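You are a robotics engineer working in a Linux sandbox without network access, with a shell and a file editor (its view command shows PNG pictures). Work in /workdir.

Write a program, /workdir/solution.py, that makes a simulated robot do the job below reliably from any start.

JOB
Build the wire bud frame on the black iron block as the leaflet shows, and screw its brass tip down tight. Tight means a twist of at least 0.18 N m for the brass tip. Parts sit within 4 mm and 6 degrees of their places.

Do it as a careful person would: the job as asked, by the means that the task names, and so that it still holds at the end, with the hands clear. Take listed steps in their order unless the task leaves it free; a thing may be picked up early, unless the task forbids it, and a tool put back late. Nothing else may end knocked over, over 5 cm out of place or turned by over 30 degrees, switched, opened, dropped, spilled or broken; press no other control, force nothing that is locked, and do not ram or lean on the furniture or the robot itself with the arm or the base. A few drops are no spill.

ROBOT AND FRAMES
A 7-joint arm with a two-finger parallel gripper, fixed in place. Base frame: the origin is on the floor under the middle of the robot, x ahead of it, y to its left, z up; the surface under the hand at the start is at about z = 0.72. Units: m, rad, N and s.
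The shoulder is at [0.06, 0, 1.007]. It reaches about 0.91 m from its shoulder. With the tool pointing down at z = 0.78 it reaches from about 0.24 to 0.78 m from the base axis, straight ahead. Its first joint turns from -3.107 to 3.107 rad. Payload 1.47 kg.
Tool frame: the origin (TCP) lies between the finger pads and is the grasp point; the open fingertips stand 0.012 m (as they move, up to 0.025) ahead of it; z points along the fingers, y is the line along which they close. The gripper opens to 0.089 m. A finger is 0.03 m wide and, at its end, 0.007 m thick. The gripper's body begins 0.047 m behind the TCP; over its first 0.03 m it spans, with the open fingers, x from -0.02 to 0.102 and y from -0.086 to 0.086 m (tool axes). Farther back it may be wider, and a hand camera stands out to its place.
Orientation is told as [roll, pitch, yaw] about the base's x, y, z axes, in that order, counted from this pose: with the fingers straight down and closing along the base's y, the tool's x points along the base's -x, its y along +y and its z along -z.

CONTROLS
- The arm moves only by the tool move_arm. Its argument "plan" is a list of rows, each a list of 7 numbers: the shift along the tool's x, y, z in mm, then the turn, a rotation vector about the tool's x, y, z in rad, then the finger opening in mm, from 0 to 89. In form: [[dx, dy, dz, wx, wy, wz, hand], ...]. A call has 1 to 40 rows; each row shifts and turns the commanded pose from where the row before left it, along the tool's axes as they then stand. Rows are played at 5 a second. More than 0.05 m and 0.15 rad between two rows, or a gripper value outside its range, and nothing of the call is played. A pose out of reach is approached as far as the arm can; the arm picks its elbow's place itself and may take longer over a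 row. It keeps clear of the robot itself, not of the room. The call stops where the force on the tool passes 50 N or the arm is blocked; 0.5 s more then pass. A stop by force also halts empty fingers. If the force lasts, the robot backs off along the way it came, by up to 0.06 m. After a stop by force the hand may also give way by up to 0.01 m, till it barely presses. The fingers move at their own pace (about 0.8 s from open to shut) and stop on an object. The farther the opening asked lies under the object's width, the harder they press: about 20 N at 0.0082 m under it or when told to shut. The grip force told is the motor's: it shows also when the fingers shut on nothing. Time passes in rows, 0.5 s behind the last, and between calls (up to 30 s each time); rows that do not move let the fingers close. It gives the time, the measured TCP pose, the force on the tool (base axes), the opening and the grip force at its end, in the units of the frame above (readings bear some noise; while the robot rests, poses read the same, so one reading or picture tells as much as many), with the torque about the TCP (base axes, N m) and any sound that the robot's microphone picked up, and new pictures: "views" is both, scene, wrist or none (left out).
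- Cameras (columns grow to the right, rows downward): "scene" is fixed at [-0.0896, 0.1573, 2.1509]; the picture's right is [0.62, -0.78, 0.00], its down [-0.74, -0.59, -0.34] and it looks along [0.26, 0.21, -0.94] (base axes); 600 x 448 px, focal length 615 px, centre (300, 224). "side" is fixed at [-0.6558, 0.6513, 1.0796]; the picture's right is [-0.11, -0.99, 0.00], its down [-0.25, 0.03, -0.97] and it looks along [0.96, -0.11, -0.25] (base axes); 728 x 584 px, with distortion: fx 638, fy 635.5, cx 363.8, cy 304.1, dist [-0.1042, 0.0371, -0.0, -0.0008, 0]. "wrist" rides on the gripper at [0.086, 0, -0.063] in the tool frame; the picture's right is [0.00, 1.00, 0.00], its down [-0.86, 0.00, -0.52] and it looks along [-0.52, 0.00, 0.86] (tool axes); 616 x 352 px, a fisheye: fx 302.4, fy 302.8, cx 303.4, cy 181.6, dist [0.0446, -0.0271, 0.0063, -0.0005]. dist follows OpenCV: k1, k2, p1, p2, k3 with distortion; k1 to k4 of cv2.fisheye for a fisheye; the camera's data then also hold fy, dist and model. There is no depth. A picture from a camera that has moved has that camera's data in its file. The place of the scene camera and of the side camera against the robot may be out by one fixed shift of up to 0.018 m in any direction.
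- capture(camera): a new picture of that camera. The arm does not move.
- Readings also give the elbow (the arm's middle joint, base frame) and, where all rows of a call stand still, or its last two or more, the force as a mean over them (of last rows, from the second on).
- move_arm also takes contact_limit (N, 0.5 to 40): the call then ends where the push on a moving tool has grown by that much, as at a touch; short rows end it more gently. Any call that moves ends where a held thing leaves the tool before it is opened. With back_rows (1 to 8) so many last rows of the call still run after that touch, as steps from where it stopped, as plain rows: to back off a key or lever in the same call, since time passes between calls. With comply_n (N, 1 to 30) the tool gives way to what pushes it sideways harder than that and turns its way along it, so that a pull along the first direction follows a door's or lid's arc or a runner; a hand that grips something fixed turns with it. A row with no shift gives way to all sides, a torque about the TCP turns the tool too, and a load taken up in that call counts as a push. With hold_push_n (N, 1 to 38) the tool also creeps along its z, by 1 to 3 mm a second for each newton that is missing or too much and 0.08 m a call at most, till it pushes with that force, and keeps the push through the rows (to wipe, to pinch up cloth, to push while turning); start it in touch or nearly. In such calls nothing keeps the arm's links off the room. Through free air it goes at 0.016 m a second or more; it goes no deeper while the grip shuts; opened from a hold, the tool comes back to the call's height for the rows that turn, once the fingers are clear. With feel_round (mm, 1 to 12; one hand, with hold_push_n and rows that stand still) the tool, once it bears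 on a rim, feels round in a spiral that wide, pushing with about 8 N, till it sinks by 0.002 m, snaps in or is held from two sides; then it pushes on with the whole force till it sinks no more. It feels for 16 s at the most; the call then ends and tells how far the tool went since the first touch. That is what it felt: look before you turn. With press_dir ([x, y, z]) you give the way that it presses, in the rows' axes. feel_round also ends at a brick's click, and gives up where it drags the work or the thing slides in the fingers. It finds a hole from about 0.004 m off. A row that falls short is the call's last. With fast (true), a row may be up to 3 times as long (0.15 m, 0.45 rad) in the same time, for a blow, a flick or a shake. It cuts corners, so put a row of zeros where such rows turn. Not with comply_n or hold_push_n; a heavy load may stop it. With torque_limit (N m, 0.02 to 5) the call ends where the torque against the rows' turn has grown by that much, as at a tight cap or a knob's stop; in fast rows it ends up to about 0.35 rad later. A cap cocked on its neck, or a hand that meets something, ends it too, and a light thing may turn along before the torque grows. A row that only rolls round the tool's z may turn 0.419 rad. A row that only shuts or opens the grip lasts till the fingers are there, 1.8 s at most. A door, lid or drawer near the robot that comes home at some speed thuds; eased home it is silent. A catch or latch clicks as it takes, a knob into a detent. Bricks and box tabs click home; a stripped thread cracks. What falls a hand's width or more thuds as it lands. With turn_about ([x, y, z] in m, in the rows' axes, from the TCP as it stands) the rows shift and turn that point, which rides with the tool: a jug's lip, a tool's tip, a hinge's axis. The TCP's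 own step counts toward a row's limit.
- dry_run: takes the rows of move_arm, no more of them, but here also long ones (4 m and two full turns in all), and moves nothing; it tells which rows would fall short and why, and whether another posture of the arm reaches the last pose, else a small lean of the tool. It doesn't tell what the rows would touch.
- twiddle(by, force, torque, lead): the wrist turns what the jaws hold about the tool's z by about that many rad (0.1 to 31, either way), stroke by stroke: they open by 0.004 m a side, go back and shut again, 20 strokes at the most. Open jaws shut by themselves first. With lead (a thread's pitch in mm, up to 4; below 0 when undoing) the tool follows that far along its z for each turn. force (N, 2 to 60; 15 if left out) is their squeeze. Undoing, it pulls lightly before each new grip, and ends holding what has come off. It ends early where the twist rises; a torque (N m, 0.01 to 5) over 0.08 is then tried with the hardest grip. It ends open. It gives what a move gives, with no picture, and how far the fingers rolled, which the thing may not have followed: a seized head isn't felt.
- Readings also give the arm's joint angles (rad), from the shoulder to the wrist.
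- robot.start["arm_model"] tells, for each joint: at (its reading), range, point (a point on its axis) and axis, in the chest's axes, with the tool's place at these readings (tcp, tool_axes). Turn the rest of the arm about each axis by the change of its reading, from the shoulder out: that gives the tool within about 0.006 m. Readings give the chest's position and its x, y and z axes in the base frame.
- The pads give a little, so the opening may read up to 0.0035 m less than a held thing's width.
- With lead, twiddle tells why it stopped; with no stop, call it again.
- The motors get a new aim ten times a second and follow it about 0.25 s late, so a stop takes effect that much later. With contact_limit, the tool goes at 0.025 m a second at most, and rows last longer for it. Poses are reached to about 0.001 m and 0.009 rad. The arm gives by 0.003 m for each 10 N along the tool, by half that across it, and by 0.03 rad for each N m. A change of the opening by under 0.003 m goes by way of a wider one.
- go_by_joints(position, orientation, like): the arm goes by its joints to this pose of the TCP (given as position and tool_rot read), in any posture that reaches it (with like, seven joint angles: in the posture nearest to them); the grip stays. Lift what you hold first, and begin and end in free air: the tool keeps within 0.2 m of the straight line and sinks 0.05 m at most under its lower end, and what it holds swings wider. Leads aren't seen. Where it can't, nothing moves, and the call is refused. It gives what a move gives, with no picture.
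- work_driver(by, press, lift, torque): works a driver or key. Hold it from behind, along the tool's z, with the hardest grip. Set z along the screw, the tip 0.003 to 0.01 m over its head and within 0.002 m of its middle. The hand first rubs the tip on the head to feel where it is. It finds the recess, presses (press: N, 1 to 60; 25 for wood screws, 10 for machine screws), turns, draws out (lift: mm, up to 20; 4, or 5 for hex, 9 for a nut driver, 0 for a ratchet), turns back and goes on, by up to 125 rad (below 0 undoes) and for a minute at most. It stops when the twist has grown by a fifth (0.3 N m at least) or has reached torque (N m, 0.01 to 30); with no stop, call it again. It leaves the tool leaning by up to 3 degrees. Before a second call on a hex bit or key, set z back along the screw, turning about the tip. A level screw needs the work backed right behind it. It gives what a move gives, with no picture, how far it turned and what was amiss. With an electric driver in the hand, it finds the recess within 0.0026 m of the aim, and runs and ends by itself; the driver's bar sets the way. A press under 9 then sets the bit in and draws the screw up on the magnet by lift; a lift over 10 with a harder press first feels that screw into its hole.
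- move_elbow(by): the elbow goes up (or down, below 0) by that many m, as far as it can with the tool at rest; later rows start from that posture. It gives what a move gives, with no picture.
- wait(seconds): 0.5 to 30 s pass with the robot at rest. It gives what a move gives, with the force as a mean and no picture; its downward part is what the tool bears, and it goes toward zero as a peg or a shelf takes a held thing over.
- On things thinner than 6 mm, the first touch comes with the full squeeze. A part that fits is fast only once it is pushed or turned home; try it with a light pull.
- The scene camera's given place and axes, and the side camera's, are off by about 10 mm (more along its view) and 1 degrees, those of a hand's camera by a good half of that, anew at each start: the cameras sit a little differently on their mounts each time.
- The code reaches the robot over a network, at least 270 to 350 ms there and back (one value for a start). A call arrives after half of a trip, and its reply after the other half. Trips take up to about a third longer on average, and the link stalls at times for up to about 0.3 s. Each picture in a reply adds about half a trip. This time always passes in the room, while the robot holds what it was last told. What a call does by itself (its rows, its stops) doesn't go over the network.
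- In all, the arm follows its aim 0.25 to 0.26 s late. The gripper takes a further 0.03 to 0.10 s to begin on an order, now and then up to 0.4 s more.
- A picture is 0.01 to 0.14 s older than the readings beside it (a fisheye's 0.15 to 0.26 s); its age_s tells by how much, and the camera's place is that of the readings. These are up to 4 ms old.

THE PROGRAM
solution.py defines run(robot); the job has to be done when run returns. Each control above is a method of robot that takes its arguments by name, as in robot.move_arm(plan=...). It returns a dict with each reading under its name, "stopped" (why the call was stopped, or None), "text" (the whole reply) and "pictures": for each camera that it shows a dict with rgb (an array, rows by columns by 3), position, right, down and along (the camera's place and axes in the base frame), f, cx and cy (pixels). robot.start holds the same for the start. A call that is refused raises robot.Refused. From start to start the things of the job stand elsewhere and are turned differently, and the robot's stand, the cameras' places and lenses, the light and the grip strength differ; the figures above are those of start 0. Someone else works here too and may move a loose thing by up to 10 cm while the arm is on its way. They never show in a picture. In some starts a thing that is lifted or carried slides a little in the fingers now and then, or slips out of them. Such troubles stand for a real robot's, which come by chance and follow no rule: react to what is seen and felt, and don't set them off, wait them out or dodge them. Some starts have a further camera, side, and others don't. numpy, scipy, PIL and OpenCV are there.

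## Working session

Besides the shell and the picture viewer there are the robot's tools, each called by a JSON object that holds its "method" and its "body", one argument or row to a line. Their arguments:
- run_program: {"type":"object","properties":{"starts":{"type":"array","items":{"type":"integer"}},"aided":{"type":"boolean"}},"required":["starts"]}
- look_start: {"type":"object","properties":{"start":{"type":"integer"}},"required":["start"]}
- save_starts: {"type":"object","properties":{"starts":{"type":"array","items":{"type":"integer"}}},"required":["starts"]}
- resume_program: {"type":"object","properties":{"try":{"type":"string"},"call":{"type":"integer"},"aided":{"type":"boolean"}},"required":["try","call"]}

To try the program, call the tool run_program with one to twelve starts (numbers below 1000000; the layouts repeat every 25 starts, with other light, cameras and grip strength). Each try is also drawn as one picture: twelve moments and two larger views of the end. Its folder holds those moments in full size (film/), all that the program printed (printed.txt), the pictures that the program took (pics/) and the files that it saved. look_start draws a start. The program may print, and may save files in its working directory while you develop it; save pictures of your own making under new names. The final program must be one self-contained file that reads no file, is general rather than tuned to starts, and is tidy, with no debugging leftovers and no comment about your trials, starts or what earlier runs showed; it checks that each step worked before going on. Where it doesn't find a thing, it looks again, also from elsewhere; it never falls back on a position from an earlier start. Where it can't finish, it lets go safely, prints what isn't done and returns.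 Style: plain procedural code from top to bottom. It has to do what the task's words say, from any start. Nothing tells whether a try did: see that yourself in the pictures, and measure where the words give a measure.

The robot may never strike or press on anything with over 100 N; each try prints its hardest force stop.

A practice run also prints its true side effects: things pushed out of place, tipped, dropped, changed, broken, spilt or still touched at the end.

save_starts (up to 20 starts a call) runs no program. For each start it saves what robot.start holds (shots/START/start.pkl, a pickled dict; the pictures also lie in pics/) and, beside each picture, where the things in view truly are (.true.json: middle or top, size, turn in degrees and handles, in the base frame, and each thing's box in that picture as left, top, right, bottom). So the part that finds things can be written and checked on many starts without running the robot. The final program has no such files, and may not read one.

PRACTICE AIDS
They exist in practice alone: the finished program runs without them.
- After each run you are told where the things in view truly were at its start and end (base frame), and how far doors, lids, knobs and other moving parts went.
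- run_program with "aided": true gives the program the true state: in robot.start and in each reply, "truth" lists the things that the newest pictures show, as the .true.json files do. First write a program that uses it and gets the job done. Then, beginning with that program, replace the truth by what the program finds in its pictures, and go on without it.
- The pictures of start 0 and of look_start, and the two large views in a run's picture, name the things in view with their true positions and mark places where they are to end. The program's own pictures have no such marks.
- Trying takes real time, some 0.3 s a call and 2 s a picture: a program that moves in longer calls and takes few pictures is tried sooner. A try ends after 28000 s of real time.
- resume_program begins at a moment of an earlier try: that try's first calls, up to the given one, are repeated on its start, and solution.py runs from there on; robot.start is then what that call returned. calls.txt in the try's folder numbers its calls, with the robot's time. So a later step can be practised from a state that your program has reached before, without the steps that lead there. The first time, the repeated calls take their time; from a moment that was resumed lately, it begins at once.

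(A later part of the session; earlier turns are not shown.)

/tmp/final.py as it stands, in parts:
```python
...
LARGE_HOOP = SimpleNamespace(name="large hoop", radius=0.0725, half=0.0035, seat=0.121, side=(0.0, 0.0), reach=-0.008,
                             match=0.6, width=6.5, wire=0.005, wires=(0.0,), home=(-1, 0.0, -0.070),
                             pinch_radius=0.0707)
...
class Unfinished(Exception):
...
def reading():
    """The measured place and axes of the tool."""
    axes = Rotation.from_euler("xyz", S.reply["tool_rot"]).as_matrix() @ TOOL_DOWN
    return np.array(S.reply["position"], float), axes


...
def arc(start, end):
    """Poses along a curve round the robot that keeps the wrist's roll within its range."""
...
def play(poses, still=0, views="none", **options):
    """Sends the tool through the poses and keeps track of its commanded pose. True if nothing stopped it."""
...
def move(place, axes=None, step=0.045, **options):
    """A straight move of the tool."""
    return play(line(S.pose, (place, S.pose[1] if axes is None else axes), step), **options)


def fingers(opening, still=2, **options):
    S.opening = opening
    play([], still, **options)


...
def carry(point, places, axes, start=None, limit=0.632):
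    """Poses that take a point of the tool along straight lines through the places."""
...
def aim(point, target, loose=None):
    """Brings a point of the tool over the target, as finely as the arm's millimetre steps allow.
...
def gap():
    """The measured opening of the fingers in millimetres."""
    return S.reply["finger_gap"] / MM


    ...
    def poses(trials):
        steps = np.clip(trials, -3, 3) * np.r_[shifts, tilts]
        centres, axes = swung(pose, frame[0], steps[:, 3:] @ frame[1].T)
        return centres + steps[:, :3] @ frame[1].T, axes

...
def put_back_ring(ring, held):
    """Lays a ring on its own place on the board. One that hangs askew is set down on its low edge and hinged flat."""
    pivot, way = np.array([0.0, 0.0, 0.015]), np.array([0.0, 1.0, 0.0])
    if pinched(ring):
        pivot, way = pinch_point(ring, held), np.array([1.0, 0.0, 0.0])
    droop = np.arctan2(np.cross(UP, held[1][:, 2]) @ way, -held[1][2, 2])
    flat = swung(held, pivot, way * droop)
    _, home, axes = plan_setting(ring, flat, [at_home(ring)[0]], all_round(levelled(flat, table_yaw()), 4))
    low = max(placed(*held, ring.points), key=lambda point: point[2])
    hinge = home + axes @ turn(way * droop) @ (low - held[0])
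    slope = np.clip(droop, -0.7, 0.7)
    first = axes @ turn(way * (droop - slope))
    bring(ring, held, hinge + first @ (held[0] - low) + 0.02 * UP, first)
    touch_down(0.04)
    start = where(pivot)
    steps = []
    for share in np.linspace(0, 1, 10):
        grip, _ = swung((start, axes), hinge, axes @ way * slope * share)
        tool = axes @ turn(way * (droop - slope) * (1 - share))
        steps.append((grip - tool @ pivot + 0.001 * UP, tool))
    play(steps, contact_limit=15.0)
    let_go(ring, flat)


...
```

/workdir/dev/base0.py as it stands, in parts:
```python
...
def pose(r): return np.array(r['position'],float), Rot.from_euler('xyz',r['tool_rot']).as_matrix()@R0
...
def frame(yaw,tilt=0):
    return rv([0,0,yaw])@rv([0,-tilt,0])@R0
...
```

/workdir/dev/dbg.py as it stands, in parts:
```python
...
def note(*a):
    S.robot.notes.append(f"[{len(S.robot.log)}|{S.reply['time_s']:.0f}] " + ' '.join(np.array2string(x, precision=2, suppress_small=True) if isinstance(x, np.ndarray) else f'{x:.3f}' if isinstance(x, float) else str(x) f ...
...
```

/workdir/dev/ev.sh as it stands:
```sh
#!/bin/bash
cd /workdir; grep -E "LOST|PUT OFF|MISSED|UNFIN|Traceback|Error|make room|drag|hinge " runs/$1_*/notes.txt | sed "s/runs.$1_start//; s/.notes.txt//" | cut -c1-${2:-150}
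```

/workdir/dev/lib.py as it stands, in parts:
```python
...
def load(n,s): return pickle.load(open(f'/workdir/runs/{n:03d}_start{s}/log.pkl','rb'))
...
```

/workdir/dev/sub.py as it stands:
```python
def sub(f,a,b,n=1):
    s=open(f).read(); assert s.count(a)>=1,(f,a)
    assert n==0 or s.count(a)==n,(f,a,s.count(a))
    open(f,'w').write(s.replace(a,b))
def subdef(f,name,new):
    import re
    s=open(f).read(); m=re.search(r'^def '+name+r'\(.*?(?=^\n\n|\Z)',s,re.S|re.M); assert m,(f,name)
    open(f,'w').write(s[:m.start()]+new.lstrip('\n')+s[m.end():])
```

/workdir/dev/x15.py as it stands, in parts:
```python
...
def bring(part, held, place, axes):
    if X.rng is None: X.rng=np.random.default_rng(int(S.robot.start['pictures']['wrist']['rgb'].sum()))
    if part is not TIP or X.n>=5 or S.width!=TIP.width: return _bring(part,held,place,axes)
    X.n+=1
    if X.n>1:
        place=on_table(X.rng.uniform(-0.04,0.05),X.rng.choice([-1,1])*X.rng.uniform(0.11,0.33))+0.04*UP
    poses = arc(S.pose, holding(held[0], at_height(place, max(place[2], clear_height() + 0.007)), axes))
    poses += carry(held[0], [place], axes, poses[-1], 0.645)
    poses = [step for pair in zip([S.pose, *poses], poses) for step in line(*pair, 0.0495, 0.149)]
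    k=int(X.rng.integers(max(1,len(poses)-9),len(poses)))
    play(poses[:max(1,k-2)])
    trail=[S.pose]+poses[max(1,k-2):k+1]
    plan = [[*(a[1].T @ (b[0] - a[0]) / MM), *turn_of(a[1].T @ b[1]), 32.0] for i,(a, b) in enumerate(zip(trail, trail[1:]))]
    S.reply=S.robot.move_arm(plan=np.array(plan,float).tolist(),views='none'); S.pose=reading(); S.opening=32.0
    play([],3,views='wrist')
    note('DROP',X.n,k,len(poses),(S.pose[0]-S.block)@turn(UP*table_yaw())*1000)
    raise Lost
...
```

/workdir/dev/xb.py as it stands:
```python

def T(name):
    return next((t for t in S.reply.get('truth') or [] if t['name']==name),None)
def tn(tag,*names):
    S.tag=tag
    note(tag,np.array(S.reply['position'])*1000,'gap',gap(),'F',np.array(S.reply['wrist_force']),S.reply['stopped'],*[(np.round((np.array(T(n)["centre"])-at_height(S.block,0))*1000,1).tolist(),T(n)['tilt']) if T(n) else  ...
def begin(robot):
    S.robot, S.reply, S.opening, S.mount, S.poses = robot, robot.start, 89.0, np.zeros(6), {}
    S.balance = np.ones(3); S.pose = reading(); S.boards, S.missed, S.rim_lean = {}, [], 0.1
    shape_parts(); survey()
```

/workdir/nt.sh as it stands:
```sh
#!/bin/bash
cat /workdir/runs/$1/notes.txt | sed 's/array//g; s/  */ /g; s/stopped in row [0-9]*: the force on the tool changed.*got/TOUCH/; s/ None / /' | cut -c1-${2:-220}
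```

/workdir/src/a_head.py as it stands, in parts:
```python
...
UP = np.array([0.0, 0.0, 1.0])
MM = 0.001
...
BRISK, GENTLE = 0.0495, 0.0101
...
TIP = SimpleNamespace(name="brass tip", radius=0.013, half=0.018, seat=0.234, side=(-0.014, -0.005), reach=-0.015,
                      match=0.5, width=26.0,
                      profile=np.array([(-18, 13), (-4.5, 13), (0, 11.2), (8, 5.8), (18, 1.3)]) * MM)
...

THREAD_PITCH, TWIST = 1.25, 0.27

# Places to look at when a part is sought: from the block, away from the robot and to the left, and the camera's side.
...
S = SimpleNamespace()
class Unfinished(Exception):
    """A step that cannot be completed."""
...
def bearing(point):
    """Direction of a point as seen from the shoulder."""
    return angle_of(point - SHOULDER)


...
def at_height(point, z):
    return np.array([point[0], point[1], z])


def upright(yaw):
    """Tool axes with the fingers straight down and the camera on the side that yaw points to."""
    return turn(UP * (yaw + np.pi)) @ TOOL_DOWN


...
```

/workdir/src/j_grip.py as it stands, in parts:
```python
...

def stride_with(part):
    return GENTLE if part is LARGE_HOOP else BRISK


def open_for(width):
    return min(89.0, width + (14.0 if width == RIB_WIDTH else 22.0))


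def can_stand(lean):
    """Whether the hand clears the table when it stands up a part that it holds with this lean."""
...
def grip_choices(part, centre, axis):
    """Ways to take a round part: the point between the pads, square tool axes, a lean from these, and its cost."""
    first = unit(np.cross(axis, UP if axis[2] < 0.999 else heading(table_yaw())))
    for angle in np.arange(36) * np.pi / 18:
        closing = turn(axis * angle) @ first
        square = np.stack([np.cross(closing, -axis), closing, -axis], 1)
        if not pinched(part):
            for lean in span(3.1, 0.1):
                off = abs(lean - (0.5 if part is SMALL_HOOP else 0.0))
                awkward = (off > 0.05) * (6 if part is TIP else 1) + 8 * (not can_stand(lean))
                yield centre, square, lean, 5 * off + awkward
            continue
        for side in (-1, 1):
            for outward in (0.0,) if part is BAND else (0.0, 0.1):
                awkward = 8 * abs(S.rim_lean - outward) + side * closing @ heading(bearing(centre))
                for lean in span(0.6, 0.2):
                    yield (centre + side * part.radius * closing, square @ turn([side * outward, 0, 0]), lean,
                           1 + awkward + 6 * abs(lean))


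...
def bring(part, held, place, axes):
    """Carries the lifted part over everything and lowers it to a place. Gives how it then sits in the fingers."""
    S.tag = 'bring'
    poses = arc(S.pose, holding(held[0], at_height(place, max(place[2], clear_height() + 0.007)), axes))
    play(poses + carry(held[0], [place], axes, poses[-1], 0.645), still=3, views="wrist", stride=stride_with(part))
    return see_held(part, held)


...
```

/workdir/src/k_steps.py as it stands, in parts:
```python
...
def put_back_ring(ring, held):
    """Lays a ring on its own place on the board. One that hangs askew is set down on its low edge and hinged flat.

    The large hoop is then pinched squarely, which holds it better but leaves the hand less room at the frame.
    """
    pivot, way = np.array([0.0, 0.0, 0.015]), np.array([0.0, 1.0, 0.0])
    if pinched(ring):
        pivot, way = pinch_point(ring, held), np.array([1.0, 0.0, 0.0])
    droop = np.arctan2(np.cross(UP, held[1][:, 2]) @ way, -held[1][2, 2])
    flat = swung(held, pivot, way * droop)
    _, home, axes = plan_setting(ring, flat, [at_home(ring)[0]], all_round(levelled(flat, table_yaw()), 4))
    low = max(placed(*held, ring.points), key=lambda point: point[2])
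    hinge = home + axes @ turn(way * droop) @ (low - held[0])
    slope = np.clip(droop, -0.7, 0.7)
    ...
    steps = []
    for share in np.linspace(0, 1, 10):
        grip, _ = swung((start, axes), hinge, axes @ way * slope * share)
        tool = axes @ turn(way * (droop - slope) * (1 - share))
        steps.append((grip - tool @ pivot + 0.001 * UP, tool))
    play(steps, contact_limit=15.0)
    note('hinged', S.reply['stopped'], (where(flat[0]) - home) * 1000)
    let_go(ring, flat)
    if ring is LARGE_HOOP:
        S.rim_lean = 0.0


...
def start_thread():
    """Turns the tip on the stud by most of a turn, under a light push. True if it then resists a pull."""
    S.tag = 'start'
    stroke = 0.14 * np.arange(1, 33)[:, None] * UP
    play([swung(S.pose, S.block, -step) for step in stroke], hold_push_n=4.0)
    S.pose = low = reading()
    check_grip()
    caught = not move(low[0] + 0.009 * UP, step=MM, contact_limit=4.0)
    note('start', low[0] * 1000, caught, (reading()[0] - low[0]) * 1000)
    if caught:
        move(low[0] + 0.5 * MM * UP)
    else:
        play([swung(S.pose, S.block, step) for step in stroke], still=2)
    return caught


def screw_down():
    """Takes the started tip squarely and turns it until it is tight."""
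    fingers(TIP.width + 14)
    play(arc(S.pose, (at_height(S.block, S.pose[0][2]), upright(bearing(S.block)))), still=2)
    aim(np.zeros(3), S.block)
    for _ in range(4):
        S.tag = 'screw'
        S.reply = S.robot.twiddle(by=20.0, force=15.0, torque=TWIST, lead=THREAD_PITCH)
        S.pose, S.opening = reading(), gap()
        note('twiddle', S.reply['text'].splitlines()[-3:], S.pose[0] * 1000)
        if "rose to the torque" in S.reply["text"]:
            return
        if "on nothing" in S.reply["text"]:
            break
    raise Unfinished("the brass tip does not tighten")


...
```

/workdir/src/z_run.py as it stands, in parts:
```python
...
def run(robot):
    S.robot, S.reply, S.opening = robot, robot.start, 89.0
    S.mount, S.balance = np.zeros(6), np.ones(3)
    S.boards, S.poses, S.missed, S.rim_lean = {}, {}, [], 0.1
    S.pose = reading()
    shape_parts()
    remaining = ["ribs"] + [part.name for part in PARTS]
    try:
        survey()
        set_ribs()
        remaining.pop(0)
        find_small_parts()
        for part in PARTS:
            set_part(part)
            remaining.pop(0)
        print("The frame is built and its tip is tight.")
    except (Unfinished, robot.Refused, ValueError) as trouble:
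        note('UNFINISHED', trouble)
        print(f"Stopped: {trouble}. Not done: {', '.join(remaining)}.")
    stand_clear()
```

{"method": "run_program", "body": {
  "starts": [263,11],
  "aided": true
}}

```text
start 263: the program ran to its end; ended at 1015 s after 416 calls; force stops 0; side effects: none; picture: runs/045_start263/film.png
truly, at the start (base frame, m): iron block middle [0.698, -0.005, 0.848], turned -90.0 degrees; wire rib middle [0.649, 0.165, 0.846], turned 0.0 degrees; wire rib middle [0.649, 0.207, 0.846], turned 0.0 degrees; wire rib middle [0.649, 0.249, 0.846], turned 0.0 degrees; wire rib middle [0.649, 0.291, 0.846], turned 0.0 degrees; wire rib middle [0.671, -0.118, 0.846], turned 0.0 degrees; wire rib middle [0.671, -0.16, 0.846], turned 0.0 degrees; wire rib middle [0.671, -0.202, 0.846], turned 0.0 degrees; wire rib middle [0.671, -0.244, 0.846], turned 0.0 degrees; woven wire band middle [0.658, 0.409, 0.74], turned -90.0 degrees; large twisted hoop middle [0.679, -0.36, 0.744], turned -90.0 degrees; small twisted hoop middle [0.658, 0.409, 0.744], turned -90.0 degrees; crown cup middle [0.772, -0.214, 0.74], turned 102.0 degrees; brass tip middle [0.564, -0.352, 0.738], turned 146.0 degrees; parts board middle [0.657, 0.319, 0.733], turned -90.0 degrees; long piece of binding wire middle [0.809, 0.145, 0.721]
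truly, at the end (base frame, m): iron block middle [0.698, -0.005, 0.848], turned -90.0 degrees; wire rib middle [0.753, -0.005, 0.843], turned 0.0 degrees; wire rib middle [0.737, 0.035, 0.843], turned 45.0 degrees; wire rib middle [0.701, 0.05, 0.843], turned 90.0 degrees; wire rib middle [0.661, 0.037, 0.843], turned 135.0 degrees; wire rib middle [0.737, -0.044, 0.843], turned -45.0 degrees; wire rib middle [0.698, -0.06, 0.843], turned -90.0 degrees; wire rib middle [0.66, -0.045, 0.843], turned -135.0 degrees; wire rib middle [0.643, -0.005, 0.843], turned 180.0 degrees; woven wire band middle [0.697, -0.003, 0.813], turned -113.0 degrees; large twisted hoop middle [0.698, -0.004, 0.871], turned -103.0 degrees; small twisted hoop middle [0.698, -0.004, 0.916], turned -128.0 degrees; crown cup middle [0.698, -0.004, 0.955], turned 98.0 degrees; brass tip middle [0.698, -0.005, 0.984], turned 76.0 degrees; leaflet middle [0.937, 0.05, 0.853], turned -89.0 degrees
truly, parts that move: straight wire end tip turns from 0 (shut) to 178 (open) degrees: -0 at the start, -0 to -0 on the way, -0 at the end
The frame is built and its tip is tight.

start 11: the program ran to its end; ended at 1414 s after 585 calls; force stops 0; side effects: none; picture: runs/045_start11/film.png
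truly, at the start (base frame, m): iron block middle [0.395, 0.419, 0.848], turned -38.0 degrees; wire rib middle [0.293, 0.514, 0.846], turned 45.0 degrees; wire rib middle [0.264, 0.544, 0.846], turned 45.0 degrees; wire rib middle [0.234, 0.574, 0.846], turned 45.0 degrees; wire rib middle [0.204, 0.603, 0.846], turned 45.0 degrees; wire rib middle [0.487, 0.321, 0.846], turned 45.0 degrees; wire rib middle [0.517, 0.291, 0.846], turned 45.0 degrees; wire rib middle [0.546, 0.261, 0.846], turned 45.0 degrees; wire rib middle [0.576, 0.231, 0.846], turned 45.0 degrees; woven wire band middle [0.127, 0.692, 0.74], turned -45.0 degrees; large twisted hoop middle [0.664, 0.155, 0.744], turned -45.0 degrees; small twisted hoop middle [0.127, 0.692, 0.744], turned -45.0 degrees; crown cup middle [0.721, 0.013, 0.731], turned 58.0 degrees; brass tip middle [0.66, 0.351, 0.738], turned -93.0 degrees; long piece of binding wire middle [0.399, 0.603, 0.721]; parts board middle [0.19, 0.629, 0.733], turned -45.0 degrees
truly, at the end (base frame, m): iron block middle [0.395, 0.419, 0.848], turned -38.0 degrees; wire rib middle [0.399, 0.365, 0.843], turned -83.0 degrees; wire rib middle [0.429, 0.462, 0.843], turned 52.0 degrees; wire rib middle [0.45, 0.426, 0.843], turned 7.0 degrees; wire rib middle [0.389, 0.474, 0.843], turned 97.0 degrees; wire rib middle [0.44, 0.388, 0.843], turned -38.0 degrees; wire rib middle [0.35, 0.451, 0.843], turned 142.0 degrees; wire rib middle [0.341, 0.41, 0.843], turned -173.0 degrees; wire rib middle [0.361, 0.376, 0.843], turned -128.0 degrees; woven wire band middle [0.397, 0.42, 0.813], turned -10.0 degrees; large twisted hoop middle [0.395, 0.419, 0.871], turned -51.0 degrees; small twisted hoop middle [0.394, 0.419, 0.916], turned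 -41.0 degrees; crown cup middle [0.395, 0.419, 0.955], turned 49.0 degrees; brass tip middle [0.395, 0.419, 0.984], turned 4.0 degrees; leaflet middle [0.571, 0.668, 0.853], turned -35.0 degrees
truly, parts that move: long hooked wire end tip turns from 0 (shut) to 178 (open) degrees: 0 at the start, 0 to 0 on the way, 0 at the end; straight wire end tip turns from 0 (shut) to 178 (open) degrees: -0 at the start, -0 to -0 on the way, -0 at the end
A rib slipped out of the fingers.
The frame is built and its tip is tight.
```

```bash
cd /workdir && for s in 263 11; do echo == $s; grep -hE "turns|twiddle|Error" runs/045_start$s/notes.txt | sed 's/.chest axes.*\]\].,//' | cut -c1-420; done
```

```text
== 263
[243|705] twiddle [ 'fingers rolled: 18.5', 'strokes: 7'] [697.4  -4.9 995.9] 2.684
[244|772] twiddle ['fingers rolled: 14.416', 'strokes: 7', 'stopped: the twist at the wrist rose to the torque asked for'] [697.8  -4.2 993.2] 0.766
[323|872] turns 20.500 [-0.003, {'name': 'brass tip', 'centre': [0.698, -0.005, 0.984], 'size': [0.026, 0.026, 0.036], 'yaw': 88.0, 'tilt': 0, 'foot_top_z': [0.966, 1.002]}, 0.03, 0.028, 0.068, 0.05, 0.06, 0.048, 0.013, 0.075, 0.068, 0.06, 0.005, 0.07, 0.08, 0.06] None [0.6977, -0.0045, 0.9932]
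[367|939] turns 19.700 [0.018, {'name': 'brass tip', 'centre': [0.698, -0.005, 0.984], 'size': [0.026, 0.026, 0.036], 'yaw': 79.0, 'tilt': 0, 'foot_top_z': [0.966, 1.002]}, (0.18, False, 0.09, 0.057), (0.2, False, 0.12, 0.075), (0.22, True, 0.0, -0.025), (0.24, False, 0.11, 0.07), (0.26, False, 0.06, 0.022)] None [0.698, -0.0047, 0.9934]
[410|1001] turns 20.100 [0.0, {'name': 'brass tip', 'centre': [0.698, -0.005, 0.984], 'size': [0.026, 0.026, 0.036], 'yaw': 78.0, 'tilt': 0, 'foot_top_z': [0.966, 1.002]}, (0.18, True, -0.07, -0.04), (0.2, True, 0.08, 0.062), (0.22, True, -0.01, 0.042), (0.24, False, 0.13, 0.088), (0.26, False, 0.08, 0.068)] None [0.6978, -0.0045, 0.9933]
== 11
[414|1114] twiddle [ 'fingers rolled: 18.326', 'strokes: 7'] [395.3 419.6 997.2] 2.656
[415|1181] twiddle ['fingers rolled: 14.853', 'strokes: 7', 'stopped: the twist at the wrist rose to the torque asked for'] [395.1 419.6 994.2] 1.026
[493|1277] turns 19.600 [0.028, {'name': 'brass tip', 'centre': [0.395, 0.419, 0.984], 'size': [0.026, 0.026, 0.036], 'yaw': 10.0, 'tilt': 0, 'foot_top_z': [0.966, 1.002]}, 0.045, 0.005, -0.043, 0.053, 0.088, 0.055, -0.02, 0.068, 0.073, 0.078, 0.03, -0.02, 0.067, 0.058] None [0.395, 0.4195, 0.9939]
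[536|1338] turns 19.800 [0.045, {'name': 'brass tip', 'centre': [0.395, 0.419, 0.984], 'size': [0.026, 0.026, 0.036], 'yaw': 7.0, 'tilt': 0, 'foot_top_z': [0.966, 1.002]}, (0.18, True, -0.05, -0.01), (0.2, True, -0.02, 0.01), (0.22, False, 0.1, 0.052), (0.24, False, 0.02, -0.018), (0.26, False, 0.17, 0.087)] None [0.3951, 0.42, 0.9943]
[579|1400] turns 19.500 [0.012, {'name': 'brass tip', 'centre': [0.395, 0.419, 0.984], 'size': [0.026, 0.026, 0.036], 'yaw': 5.0, 'tilt': 0, 'foot_top_z': [0.966, 1.002]}, (0.18, True, 0.04, -0.008), (0.2, True, -0.02, -0.018), (0.22, True, -0.04, -0.048), (0.24, False, 0.19, 0.09), (0.26, False, 0.17, 0.098)] None [0.3948, 0.4197, 0.9932]
```

```bash
cd /workdir && cat > /tmp/a.py <<'EOF'
import pickle,glob,re
for d in sorted(glob.glob('runs/04[245]_*/log.pkl')):
    L=pickle.load(open(d,'rb')); out=[]
    for i,x in enumerate(L):
        if x['tag']=='start' and x['call'][1].get('contact_limit'):
            p=L[i-1]; q=L[i-2]
            out.append(f"F {q['wrist_force'][2]:.0f}>{p['wrist_force'][2]:.0f}>{x['wrist_force'][2]:.0f}>{L[i+1]['wrist_force'][2]:.0f} row {(re.findall(r'row (.)',x['stopped'] or '') or '-')[0]} dz {1000*(x['position'][2]-p['position'][2]):.1f}")
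    print(d[5:8],d[14:-8],' | '.join(out))
EOF
python3 /tmp/a.py
```

```text
042 258 F 0>3>1>2 row 3 dz 0.0
042 259 F 1>5>-1>-0 row 3 dz 0.0
042 260 F 0>3>1>1 row 3 dz 0.0
042 261 F 1>4>0>-0 row 3 dz 0.0
042 262 F -0>2>1>1 row 2 dz -0.1
042 263 
042 264 F 0>3>1>2 row 2 dz 0.0
042 265 F 1>3>-0>0 row 5 dz 0.0
042 266 F -0>4>-1>0 row 6 dz 0.0
042 267 F -0>3>0>0 row 4 dz 0.0
042 268 F 1>3>-1>0 row 6 dz 0.0
042 269 F -3>2>-1>-1 row 7 dz 0.0
044 0 F 1>3>-1>-1 row 6 dz 0.0
044 11 F -0>3>1>1 row 4 dz 0.0
044 210 F 0>3>-2>1 row 6 dz 0.0
044 263 F -1>4>0>-1 row 8 dz 0.1
045 11 F -1>2>0>-1 row 3 dz 0.0
045 263 F -0>4>-0>-2 row 7 dz 0.0
```

```bash
cd /workdir && cat > /tmp/e.py <<'EOF'
exec(open('dev/sub.py').read())
sub('src/k_steps.py', '''    caught = not move(low[0] + 0.009 * UP, step=MM, contact_limit=4.0)
''', '''    move(low[0] + 0.009 * UP, step=MM, contact_limit=4.0)
    caught = reading()[0][2] < low[0][2] + 1.5 * MM
''')
subdef('src/k_steps.py', 'screw_down', '''
def twist_tip(angle, torque):
    """Screws the tip on by that angle at the most. True if the twist rose to the torque."""
    S.tag = 'screw'
    S.reply = S.robot.twiddle(by=angle, force=15.0, torque=torque, lead=THREAD_PITCH)
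    S.pose, S.opening = reading(), gap()
    note('twiddle', torque, S.reply['text'].splitlines()[-3:], S.pose[0] * 1000)
    return "rose to the torque" in S.reply["text"]


def screw_down():
    """Takes the started tip squarely and turns it until it is tight, and then further if the grip is strong enough."""
    fingers(TIP.width + 14)
    play(arc(S.pose, (at_height(S.block, S.pose[0][2]), upright(bearing(S.block)))), still=2)
    aim(np.zeros(3), S.block)
    for _ in range(4):
        if twist_tip(20.0, TIGHT):
            twist_tip(2.0, TIGHTER)
            return
        if "on nothing" in S.reply["text"]:
            break
    raise Unfinished("the brass tip does not tighten")
''')
sub('src/a_head.py', "THREAD_PITCH, TWIST = 1.25, 0.27\n", """# The thread's pitch in millimetres; the twist in N m that the tip has to reach, and the one that is tried after it.
THREAD_PITCH, TIGHT, TIGHTER = 1.25, 0.22, 0.27
""")
sub('src/j_grip.py', '''    play(poses + carry(held[0], [place], axes, poses[-1], 0.645), still=3, views="wrist", stride=stride_with(part))''',
'''    poses += carry(held[0], [place], axes, poses[-1], 0.645)
    play(poses, still=3, views="wrist", stride=stride_with(part))''')
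EOF
python3 /tmp/e.py && python3 dev/final.py /tmp/final.py && ./mk.sh src/z_run.py && rm -rf runs/04[1-5]_*/pics; cp -r src src_v7
```

```text
unused run
2353 lines
```

{"method": "run_program", "body": {
  "starts": [263,11,0,270,271,272]
}}

```text
start 263: the program ran to its end; ended at 929 s after 274 calls; force stops 0; side effects: none; picture: runs/046_start263/film.png
truly, at the start (base frame, m): iron block middle [0.698, -0.005, 0.848], turned -90.0 degrees; wire rib middle [0.649, 0.165, 0.846], turned 0.0 degrees; wire rib middle [0.649, 0.207, 0.846], turned 0.0 degrees; wire rib middle [0.649, 0.249, 0.846], turned 0.0 degrees; wire rib middle [0.649, 0.291, 0.846], turned 0.0 degrees; wire rib middle [0.671, -0.118, 0.846], turned 0.0 degrees; wire rib middle [0.671, -0.16, 0.846], turned 0.0 degrees; wire rib middle [0.671, -0.202, 0.846], turned 0.0 degrees; wire rib middle [0.671, -0.244, 0.846], turned 0.0 degrees; woven wire band middle [0.658, 0.409, 0.74], turned -90.0 degrees; large twisted hoop middle [0.679, -0.36, 0.744], turned -90.0 degrees; small twisted hoop middle [0.658, 0.409, 0.744], turned -90.0 degrees; crown cup middle [0.772, -0.214, 0.74], turned 102.0 degrees; brass tip middle [0.564, -0.352, 0.738], turned 146.0 degrees; parts board middle [0.657, 0.319, 0.733], turned -90.0 degrees; long piece of binding wire middle [0.809, 0.145, 0.721]
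truly, at the end (base frame, m): iron block middle [0.698, -0.005, 0.848], turned -90.0 degrees; wire rib middle [0.753, -0.005, 0.843], turned 0.0 degrees; wire rib middle [0.737, 0.034, 0.843], turned 45.0 degrees; wire rib middle [0.701, 0.05, 0.843], turned 90.0 degrees; wire rib middle [0.661, 0.036, 0.843], turned 135.0 degrees; wire rib middle [0.736, -0.044, 0.843], turned -45.0 degrees; wire rib middle [0.696, -0.06, 0.843], turned -90.0 degrees; wire rib middle [0.659, -0.044, 0.843], turned -135.0 degrees; wire rib middle [0.643, -0.001, 0.843], turned 180.0 degrees; woven wire band middle [0.697, -0.005, 0.813], turned -113.0 degrees; large twisted hoop middle [0.698, -0.005, 0.871], turned -48.0 degrees; small twisted hoop middle [0.697, -0.005, 0.916], turned -128.0 degrees; crown cup middle [0.698, -0.004, 0.955], turned 100.0 degrees; brass tip middle [0.698, -0.005, 0.984], turned 79.0 degrees; leaflet middle [0.937, 0.05, 0.853], turned -89.0 degrees
truly, parts that move: straight wire end tip turns from 0 (shut) to 178 (open) degrees: -0 at the start, -0 to -0 on the way, -0 at the end
The frame is built and its tip is tight.

start 11: the program ran to its end; ended at 924 s after 336 calls; force stops 0; side effects: none; picture: runs/046_start11/film.png
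truly, at the start (base frame, m): iron block middle [0.395, 0.419, 0.848], turned -38.0 degrees; wire rib middle [0.293, 0.514, 0.846], turned 45.0 degrees; wire rib middle [0.264, 0.544, 0.846], turned 45.0 degrees; wire rib middle [0.234, 0.574, 0.846], turned 45.0 degrees; wire rib middle [0.204, 0.603, 0.846], turned 45.0 degrees; wire rib middle [0.487, 0.321, 0.846], turned 45.0 degrees; wire rib middle [0.517, 0.291, 0.846], turned 45.0 degrees; wire rib middle [0.546, 0.261, 0.846], turned 45.0 degrees; wire rib middle [0.576, 0.231, 0.846], turned 45.0 degrees; woven wire band middle [0.127, 0.692, 0.74], turned -45.0 degrees; large twisted hoop middle [0.664, 0.155, 0.744], turned -45.0 degrees; small twisted hoop middle [0.127, 0.692, 0.744], turned -45.0 degrees; crown cup middle [0.721, 0.013, 0.731], turned 58.0 degrees; brass tip middle [0.66, 0.351, 0.738], turned -93.0 degrees; long piece of binding wire middle [0.399, 0.603, 0.721]; parts board middle [0.19, 0.629, 0.733], turned -45.0 degrees
truly, at the end (base frame, m): iron block middle [0.395, 0.419, 0.848], turned -38.0 degrees; wire rib middle [0.43, 0.462, 0.843], turned 52.0 degrees; wire rib middle [0.388, 0.474, 0.843], turned 97.0 degrees; wire rib middle [0.352, 0.453, 0.843], turned 142.0 degrees; wire rib middle [0.34, 0.415, 0.843], turned -173.0 degrees; wire rib middle [0.45, 0.426, 0.843], turned 7.0 degrees; wire rib middle [0.438, 0.386, 0.843], turned -38.0 degrees; wire rib middle [0.402, 0.365, 0.843], turned -83.0 degrees; wire rib middle [0.362, 0.375, 0.843], turned -128.0 degrees; woven wire band middle [0.394, 0.419, 0.813], turned -63.0 degrees; large twisted hoop middle [0.395, 0.419, 0.871], turned -51.0 degrees; small twisted hoop middle [0.394, 0.418, 0.916], turned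 -40.0 degrees; crown cup middle [0.395, 0.419, 0.955], turned 52.0 degrees; brass tip middle [0.395, 0.419, 0.984], turned 8.0 degrees; leaflet middle [0.571, 0.668, 0.853], turned -35.0 degrees
truly, parts that move: straight wire end tip turns from 0 (shut) to 178 (open) degrees: -0 at the start, -0 to -0 on the way, -0 at the end
A rib slipped out of the fingers.
The frame is built and its tip is tight.

start 0: the program ran to its end; ended at 870 s after 290 calls; force stops 0; side effects: none; picture: runs/046_start0/film.png
truly, at the start (base frame, m): iron block middle [0.286, 0.505, 0.848], turned -48.0 degrees; wire rib middle [0.159, 0.568, 0.846], turned 44.0 degrees; wire rib middle [0.13, 0.598, 0.846], turned 44.0 degrees; wire rib middle [0.101, 0.629, 0.846], turned 44.0 degrees; wire rib middle [0.072, 0.659, 0.846], turned 44.0 degrees; wire rib middle [0.346, 0.391, 0.846], turned 45.0 degrees; wire rib middle [0.375, 0.362, 0.846], turned 45.0 degrees; wire rib middle [0.405, 0.332, 0.846], turned 45.0 degrees; wire rib middle [0.435, 0.302, 0.846], turned 45.0 degrees; woven wire band middle [-0.003, 0.749, 0.74], turned -46.0 degrees; large twisted hoop middle [0.523, 0.225, 0.744], turned -45.0 degrees; small twisted hoop middle [-0.003, 0.749, 0.744], turned -46.0 degrees; crown cup middle [0.666, 0.132, 0.731], turned 139.0 degrees; brass tip middle [0.415, 0.17, 0.742], turned -37.0 degrees; parts board middle [0.059, 0.684, 0.733], turned -46.0 degrees; long piece of binding wire middle [0.257, 0.674, 0.721]
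truly, at the end (base frame, m): iron block middle [0.286, 0.505, 0.848], turned -48.0 degrees; wire rib middle [0.288, 0.56, 0.843], turned 87.0 degrees; wire rib middle [0.249, 0.546, 0.843], turned 132.0 degrees; wire rib middle [0.231, 0.508, 0.843], turned 177.0 degrees; wire rib middle [0.243, 0.47, 0.843], turned -138.0 degrees; wire rib middle [0.326, 0.543, 0.843], turned 42.0 degrees; wire rib middle [0.341, 0.502, 0.843], turned -3.0 degrees; wire rib middle [0.322, 0.464, 0.843], turned -48.0 degrees; wire rib middle [0.285, 0.45, 0.843], turned -93.0 degrees; woven wire band middle [0.284, 0.505, 0.813], turned -45.0 degrees; large twisted hoop middle [0.286, 0.506, 0.871], turned -14.0 degrees; small twisted hoop middle [0.285, 0.505, 0.916], turned -61.0 degrees; crown cup middle [0.286, 0.504, 0.955], turned 143.0 degrees; brass tip middle [0.286, 0.505, 0.984], turned 100.0 degrees; leaflet middle [0.42, 0.733, 0.853], turned -37.0 degrees
The frame is built and its tip is tight.

start 270: the program ran to its end; ended at 815 s after 274 calls; force stops 0; side effects: none; picture: runs/046_start270/film.png
truly, at the start (base frame, m): iron block middle [0.451, 0.387, 0.848], turned -40.0 degrees; wire rib middle [0.315, 0.492, 0.846], turned 48.0 degrees; wire rib middle [0.284, 0.52, 0.846], turned 48.0 degrees; wire rib middle [0.253, 0.548, 0.846], turned 48.0 degrees; wire rib middle [0.221, 0.576, 0.846], turned 48.0 degrees; wire rib middle [0.522, 0.285, 0.846], turned 45.0 degrees; wire rib middle [0.552, 0.255, 0.846], turned 45.0 degrees; wire rib middle [0.582, 0.226, 0.846], turned 45.0 degrees; wire rib middle [0.611, 0.196, 0.846], turned 45.0 degrees; woven wire band middle [0.139, 0.66, 0.74], turned -42.0 degrees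; large twisted hoop middle [0.699, 0.119, 0.744], turned -45.0 degrees; small twisted hoop middle [0.139, 0.66, 0.744], turned -42.0 degrees; crown cup middle [0.845, 0.016, 0.731], turned 84.0 degrees; brass tip middle [0.742, -0.055, 0.738], turned -67.0 degrees; parts board middle [0.206, 0.6, 0.733], turned -42.0 degrees
truly, at the end (base frame, m): iron block middle [0.451, 0.387, 0.848], turned -40.0 degrees; wire rib middle [0.486, 0.429, 0.843], turned 50.0 degrees; wire rib middle [0.447, 0.441, 0.843], turned 95.0 degrees; wire rib middle [0.411, 0.424, 0.843], turned 140.0 degrees; wire rib middle [0.396, 0.385, 0.843], turned -175.0 degrees; wire rib middle [0.506, 0.392, 0.843], turned 5.0 degrees; wire rib middle [0.493, 0.351, 0.843], turned -40.0 degrees; wire rib middle [0.457, 0.332, 0.843], turned -85.0 degrees; wire rib middle [0.416, 0.344, 0.843], turned -129.0 degrees; woven wire band middle [0.451, 0.387, 0.813], turned -61.0 degrees; large twisted hoop middle [0.451, 0.387, 0.871], turned -8.0 degrees; small twisted hoop middle [0.45, 0.388, 0.916], turned -31.0 degrees; crown cup middle [0.45, 0.387, 0.955], turned 88.0 degrees; brass tip middle [0.451, 0.387, 0.984], turned -178.0 degrees; leaflet middle [0.588, 0.608, 0.853], turned -37.0 degrees
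truly, parts that move: long hooked wire end middle turns from 0 (shut) to 178 (open) degrees: 0 at the start, 0 to 0 on the way, 0 at the end; long hooked wire end tip turns from 0 (shut) to 178 (open) degrees: 0 at the start, 0 to 0 on the way, 0 at the end
The frame is built and its tip is tight.

start 271: the program ran to its end; ended at 999 s after 363 calls; force stops 0; side effects: none; picture: runs/046_start271/film.png
truly, at the start (base frame, m): iron block middle [0.562, -0.07, 0.848], turned -90.0 degrees; wire rib middle [0.521, 0.056, 0.846], turned 0.0 degrees; wire rib middle [0.521, 0.098, 0.846], turned 0.0 degrees; wire rib middle [0.521, 0.14, 0.846], turned 0.0 degrees; wire rib middle [0.521, 0.182, 0.846], turned 0.0 degrees; wire rib middle [0.518, -0.226, 0.846], turned 1.0 degrees; wire rib middle [0.519, -0.268, 0.846], turned 1.0 degrees; wire rib middle [0.519, -0.31, 0.846], turned 1.0 degrees; wire rib middle [0.52, -0.352, 0.846], turned 1.0 degrees; woven wire band middle [0.529, 0.3, 0.74], turned -90.0 degrees; large twisted hoop middle [0.529, -0.468, 0.744], turned -89.0 degrees; small twisted hoop middle [0.529, 0.3, 0.744], turned -90.0 degrees; crown cup middle [0.425, -0.188, 0.736], turned -133.0 degrees; brass tip middle [0.395, -0.465, 0.738], turned -174.0 degrees
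truly, at the end (base frame, m): iron block middle [0.562, -0.07, 0.848], turned -90.0 degrees; wire rib middle [0.617, -0.071, 0.843], turned 0.0 degrees; wire rib middle [0.601, -0.031, 0.843], turned 45.0 degrees; wire rib middle [0.562, -0.015, 0.843], turned 90.0 degrees; wire rib middle [0.524, -0.029, 0.843], turned 135.0 degrees; wire rib middle [0.6, -0.109, 0.843], turned -45.0 degrees; wire rib middle [0.561, -0.125, 0.843], turned -90.0 degrees; wire rib middle [0.523, -0.109, 0.843], turned -135.0 degrees; wire rib middle [0.507, -0.069, 0.843], turned 180.0 degrees; woven wire band middle [0.561, -0.071, 0.813], turned -93.0 degrees; large twisted hoop middle [0.562, -0.07, 0.871], turned -58.0 degrees; small twisted hoop middle [0.561, -0.069, 0.916], turned -128.0 degrees; crown cup middle [0.562, -0.07, 0.955], turned -105.0 degrees; brass tip middle [0.562, -0.07, 0.984], turned 100.0 degrees; leaflet middle [0.782, -0.05, 0.853], turned -90.0 degrees
truly, parts that move: long hooked wire end tip turns from 0 (shut) to 178 (open) degrees: 0 at the start, 0 to 0 on the way, 0 at the end; long hooked wire end middle turns from 0 (shut) to 178 (open) degrees: 0 at the start, 0 to 0 on the way, 0 at the end
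The frame is built and its tip is tight.

start 272: the program ran to its end; ended at 875 s after 303 calls; force stops 0; side effects: none; picture: runs/046_start272/film.png
truly, at the start (base frame, m): iron block middle [0.572, 0.162, 0.848], turned -92.0 degrees; wire rib middle [0.522, 0.308, 0.846], turned -1.0 degrees; wire rib middle [0.523, 0.35, 0.846], turned -1.0 degrees; wire rib middle [0.524, 0.392, 0.846], turned -1.0 degrees; wire rib middle [0.525, 0.434, 0.846], turned -1.0 degrees; wire rib middle [0.508, 0.034, 0.846], turned 0.0 degrees; wire rib middle [0.508, -0.008, 0.846], turned 0.0 degrees; wire rib middle [0.509, -0.05, 0.846], turned 0.0 degrees; wire rib middle [0.509, -0.092, 0.846], turned 0.0 degrees; woven wire band middle [0.535, 0.551, 0.74], turned -91.0 degrees; large twisted hoop middle [0.517, -0.208, 0.744], turned -90.0 degrees; small twisted hoop middle [0.535, 0.551, 0.744], turned -91.0 degrees; crown cup middle [0.493, -0.383, 0.731], turned -77.0 degrees; brass tip middle [0.611, -0.015, 0.747], turned -164.0 degrees; parts board middle [0.517, -0.128, 0.733], turned -90.0 degrees; wire S-hook middle [0.71, -0.11, 0.722], turned 25.0 degrees
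truly, at the end (base frame, m): iron block middle [0.572, 0.162, 0.848], turned -92.0 degrees; wire rib middle [0.612, 0.201, 0.843], turned 44.0 degrees; wire rib middle [0.573, 0.218, 0.843], turned 88.0 degrees; wire rib middle [0.534, 0.203, 0.843], turned 133.0 degrees; wire rib middle [0.517, 0.166, 0.843], turned 178.0 degrees; wire rib middle [0.627, 0.164, 0.843], turned -2.0 degrees; wire rib middle [0.61, 0.122, 0.843], turned -46.0 degrees; wire rib middle [0.568, 0.107, 0.843], turned -91.0 degrees; wire rib middle [0.532, 0.124, 0.843], turned -137.0 degrees; woven wire band middle [0.57, 0.163, 0.813], turned -90.0 degrees; large twisted hoop middle [0.572, 0.163, 0.871], turned -59.0 degrees; small twisted hoop middle [0.57, 0.163, 0.916], turned -150.0 degrees; crown cup middle [0.572, 0.162, 0.955], turned -41.0 degrees; brass tip middle [0.572, 0.162, 0.984], turned -63.0 degrees; leaflet middle [0.8, 0.198, 0.853], turned -92.0 degrees
The frame is built and its tip is tight.
```

```bash
cd /workdir && for s in 263 11 0 270 271 272; do echo == $s; grep -hE "twiddle|Error" runs/046_start$s/notes.txt | sed 's/.chest axes.*\]\].,//; s/stopped: the twist at the wrist//; s/fingers //' | cut -c1-130 | tail -n +2; done; dev/ev.sh 046
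```

```text
== 263
[266|876] twiddle 0.220 [ 'rolled: 15.83', 'strokes: 8'] [697.7  -5.  994.2]
[267|890] twiddle 0.220 ['rolled: 0.559', 'strokes: 2', ' rose to the torque asked for'] [697.6  -4.7 994. ]
[268|912] twiddle 0.270 [ 'rolled: 2.007', 'strokes: 2'] [698.1  -4.6 994.6]
== 11
[329|891] twiddle 0.220 ['rolled: 15.341', 'strokes: 7', ' rose to the torque asked for'] [394.4 419.5 992.3]
[330|908] twiddle 0.270 [ 'rolled: 2.007', 'strokes: 2'] [395.1 419.5 992.3]
== 0
[283|838] twiddle 0.220 ['rolled: 14.696', 'strokes: 7', ' rose to the torque asked for'] [286.  504.9 994.5]
[284|854] twiddle 0.270 [ 'rolled: 2.007', 'strokes: 2'] [284.9 506.1 994.7]
== 270
[267|790] twiddle 0.220 ['rolled: 14.696', 'strokes: 7', ' rose to the torque asked for'] [451.4 386.7 992.8]
[268|801] twiddle 0.270 ['rolled: 0.035', 'strokes: 2', ' rose to the torque asked for'] [451.5 386.6 992.9]
== 271
[356|967] twiddle 0.220 ['rolled: 14.853', 'strokes: 7', ' rose to the torque asked for'] [561.8 -70.4 994.1]
[357|983] twiddle 0.270 [ 'rolled: 2.007', 'strokes: 3'] [561.4 -69.9 993.9]
== 272
[296|849] twiddle 0.220 ['rolled: 14.853', 'strokes: 7', ' rose to the torque asked for'] [572.5 161.1 994.5]
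[297|861] twiddle 0.270 ['rolled: 0.017', 'strokes: 2', ' rose to the torque asked for'] [572.7 160.7 994.4]
11:[17|56] LOST stopped in row 10: the held thing left the tool; t [0.2932, 0.5087, 1.0856] []
263:[167|465] hinge -1.295 [  2.28   0.27 -17.29]
```

```bash
cd /workdir && grep -hE "(held|plan|lowered) large|shut" runs/046_start263/notes.txt | cut -c1-120 | sed -n '4,13p'; cat > /tmp/e.py <<'EOF'
exec(open('dev/sub.py').read())
sub('src/k_steps.py', "twist_tip(2.0, TIGHTER)", "twist_tip(10.0, TIGHTER)")
sub('src/k_steps.py', '''    if ring is LARGE_HOOP:
        S.rim_lean = 0.0
''', '''    S.droops += ring is LARGE_HOOP
''')
sub('src/k_steps.py', '''hinged flat.

    The large hoop is then pinched squarely, which holds it better but leaves the hand less room at the frame.
    """
''', '''hinged flat."""
''')
subdef('src/j_grip.py', 'stride_with', '''
def stride_with(part):
    return GENTLE / min(1 + S.droops, 3) if part is LARGE_HOOP else BRISK


def rim_lean():
    """How far outward the fingers lean on a rim: that makes room at the frame, but a square pinch holds better."""
    return 0.0 if S.droops else 0.1
''')
sub('src/j_grip.py', "abs(S.rim_lean - outward)", "abs(rim_lean() - outward)")
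sub('src/z_run.py', "S.missed, S.rim_lean = {}, {}, [], 0.1", "S.missed, S.droops = {}, {}, [], 0")
sub('dev/xb.py', "S.missed, S.rim_lean = {}, [], 0.1", "S.missed, S.droops = {}, [], 0")
EOF
python3 /tmp/e.py && python3 dev/final.py /tmp/final.py && ./mk.sh src/z_run.py && rm -rf runs/046_*/pics src_v7; cp -r src src_v7
```

```text
[158|424] plan large hoop 6.500 cost 0.649 0.061 gap [4.42] lean 0.000 0.100 roll 1.960
[161|432] shut 6.800 [-0.4 -0.1  1.1] [-0.15  1.46 -0.54]
[163|444] held large hoop 0.619 0.327 moved [  2.14 -51.86  65.06] [53.28  0.2   0.02] 5.300
[165|455] held large hoop 0.655 0.655 moved [-1.13 -7.85  4.91] [ 6.36 -0.09 -0.39] 5.300
[173|485] plan large hoop 6.500 cost 0.615 0.054 gap [6.25] lean 0.000 0.000 roll -1.204
[178|496] plan large hoop 6.500 cost 0.415 0.054 gap [6.3] lean 0.000 0.000 roll -1.205
[181|501] plan large hoop 6.500 cost 0.415 0.054 gap [6.3] lean 0.000 0.000 roll -1.205
[184|508] shut 7.000 [ 0.  -0.2  0.4] [-0.63 -0.27  0.42]
[186|520] held large hoop 0.657 0.657 moved [-0.43  0.27  3.16] [ 1.57 -0.48  0.  ] 7.000
[187|527] held large hoop 0.577 0.577 moved [-2.7   0.75  1.56] [-0.11 -0.49 -0.01] 7.000
unused run
2354 lines
```

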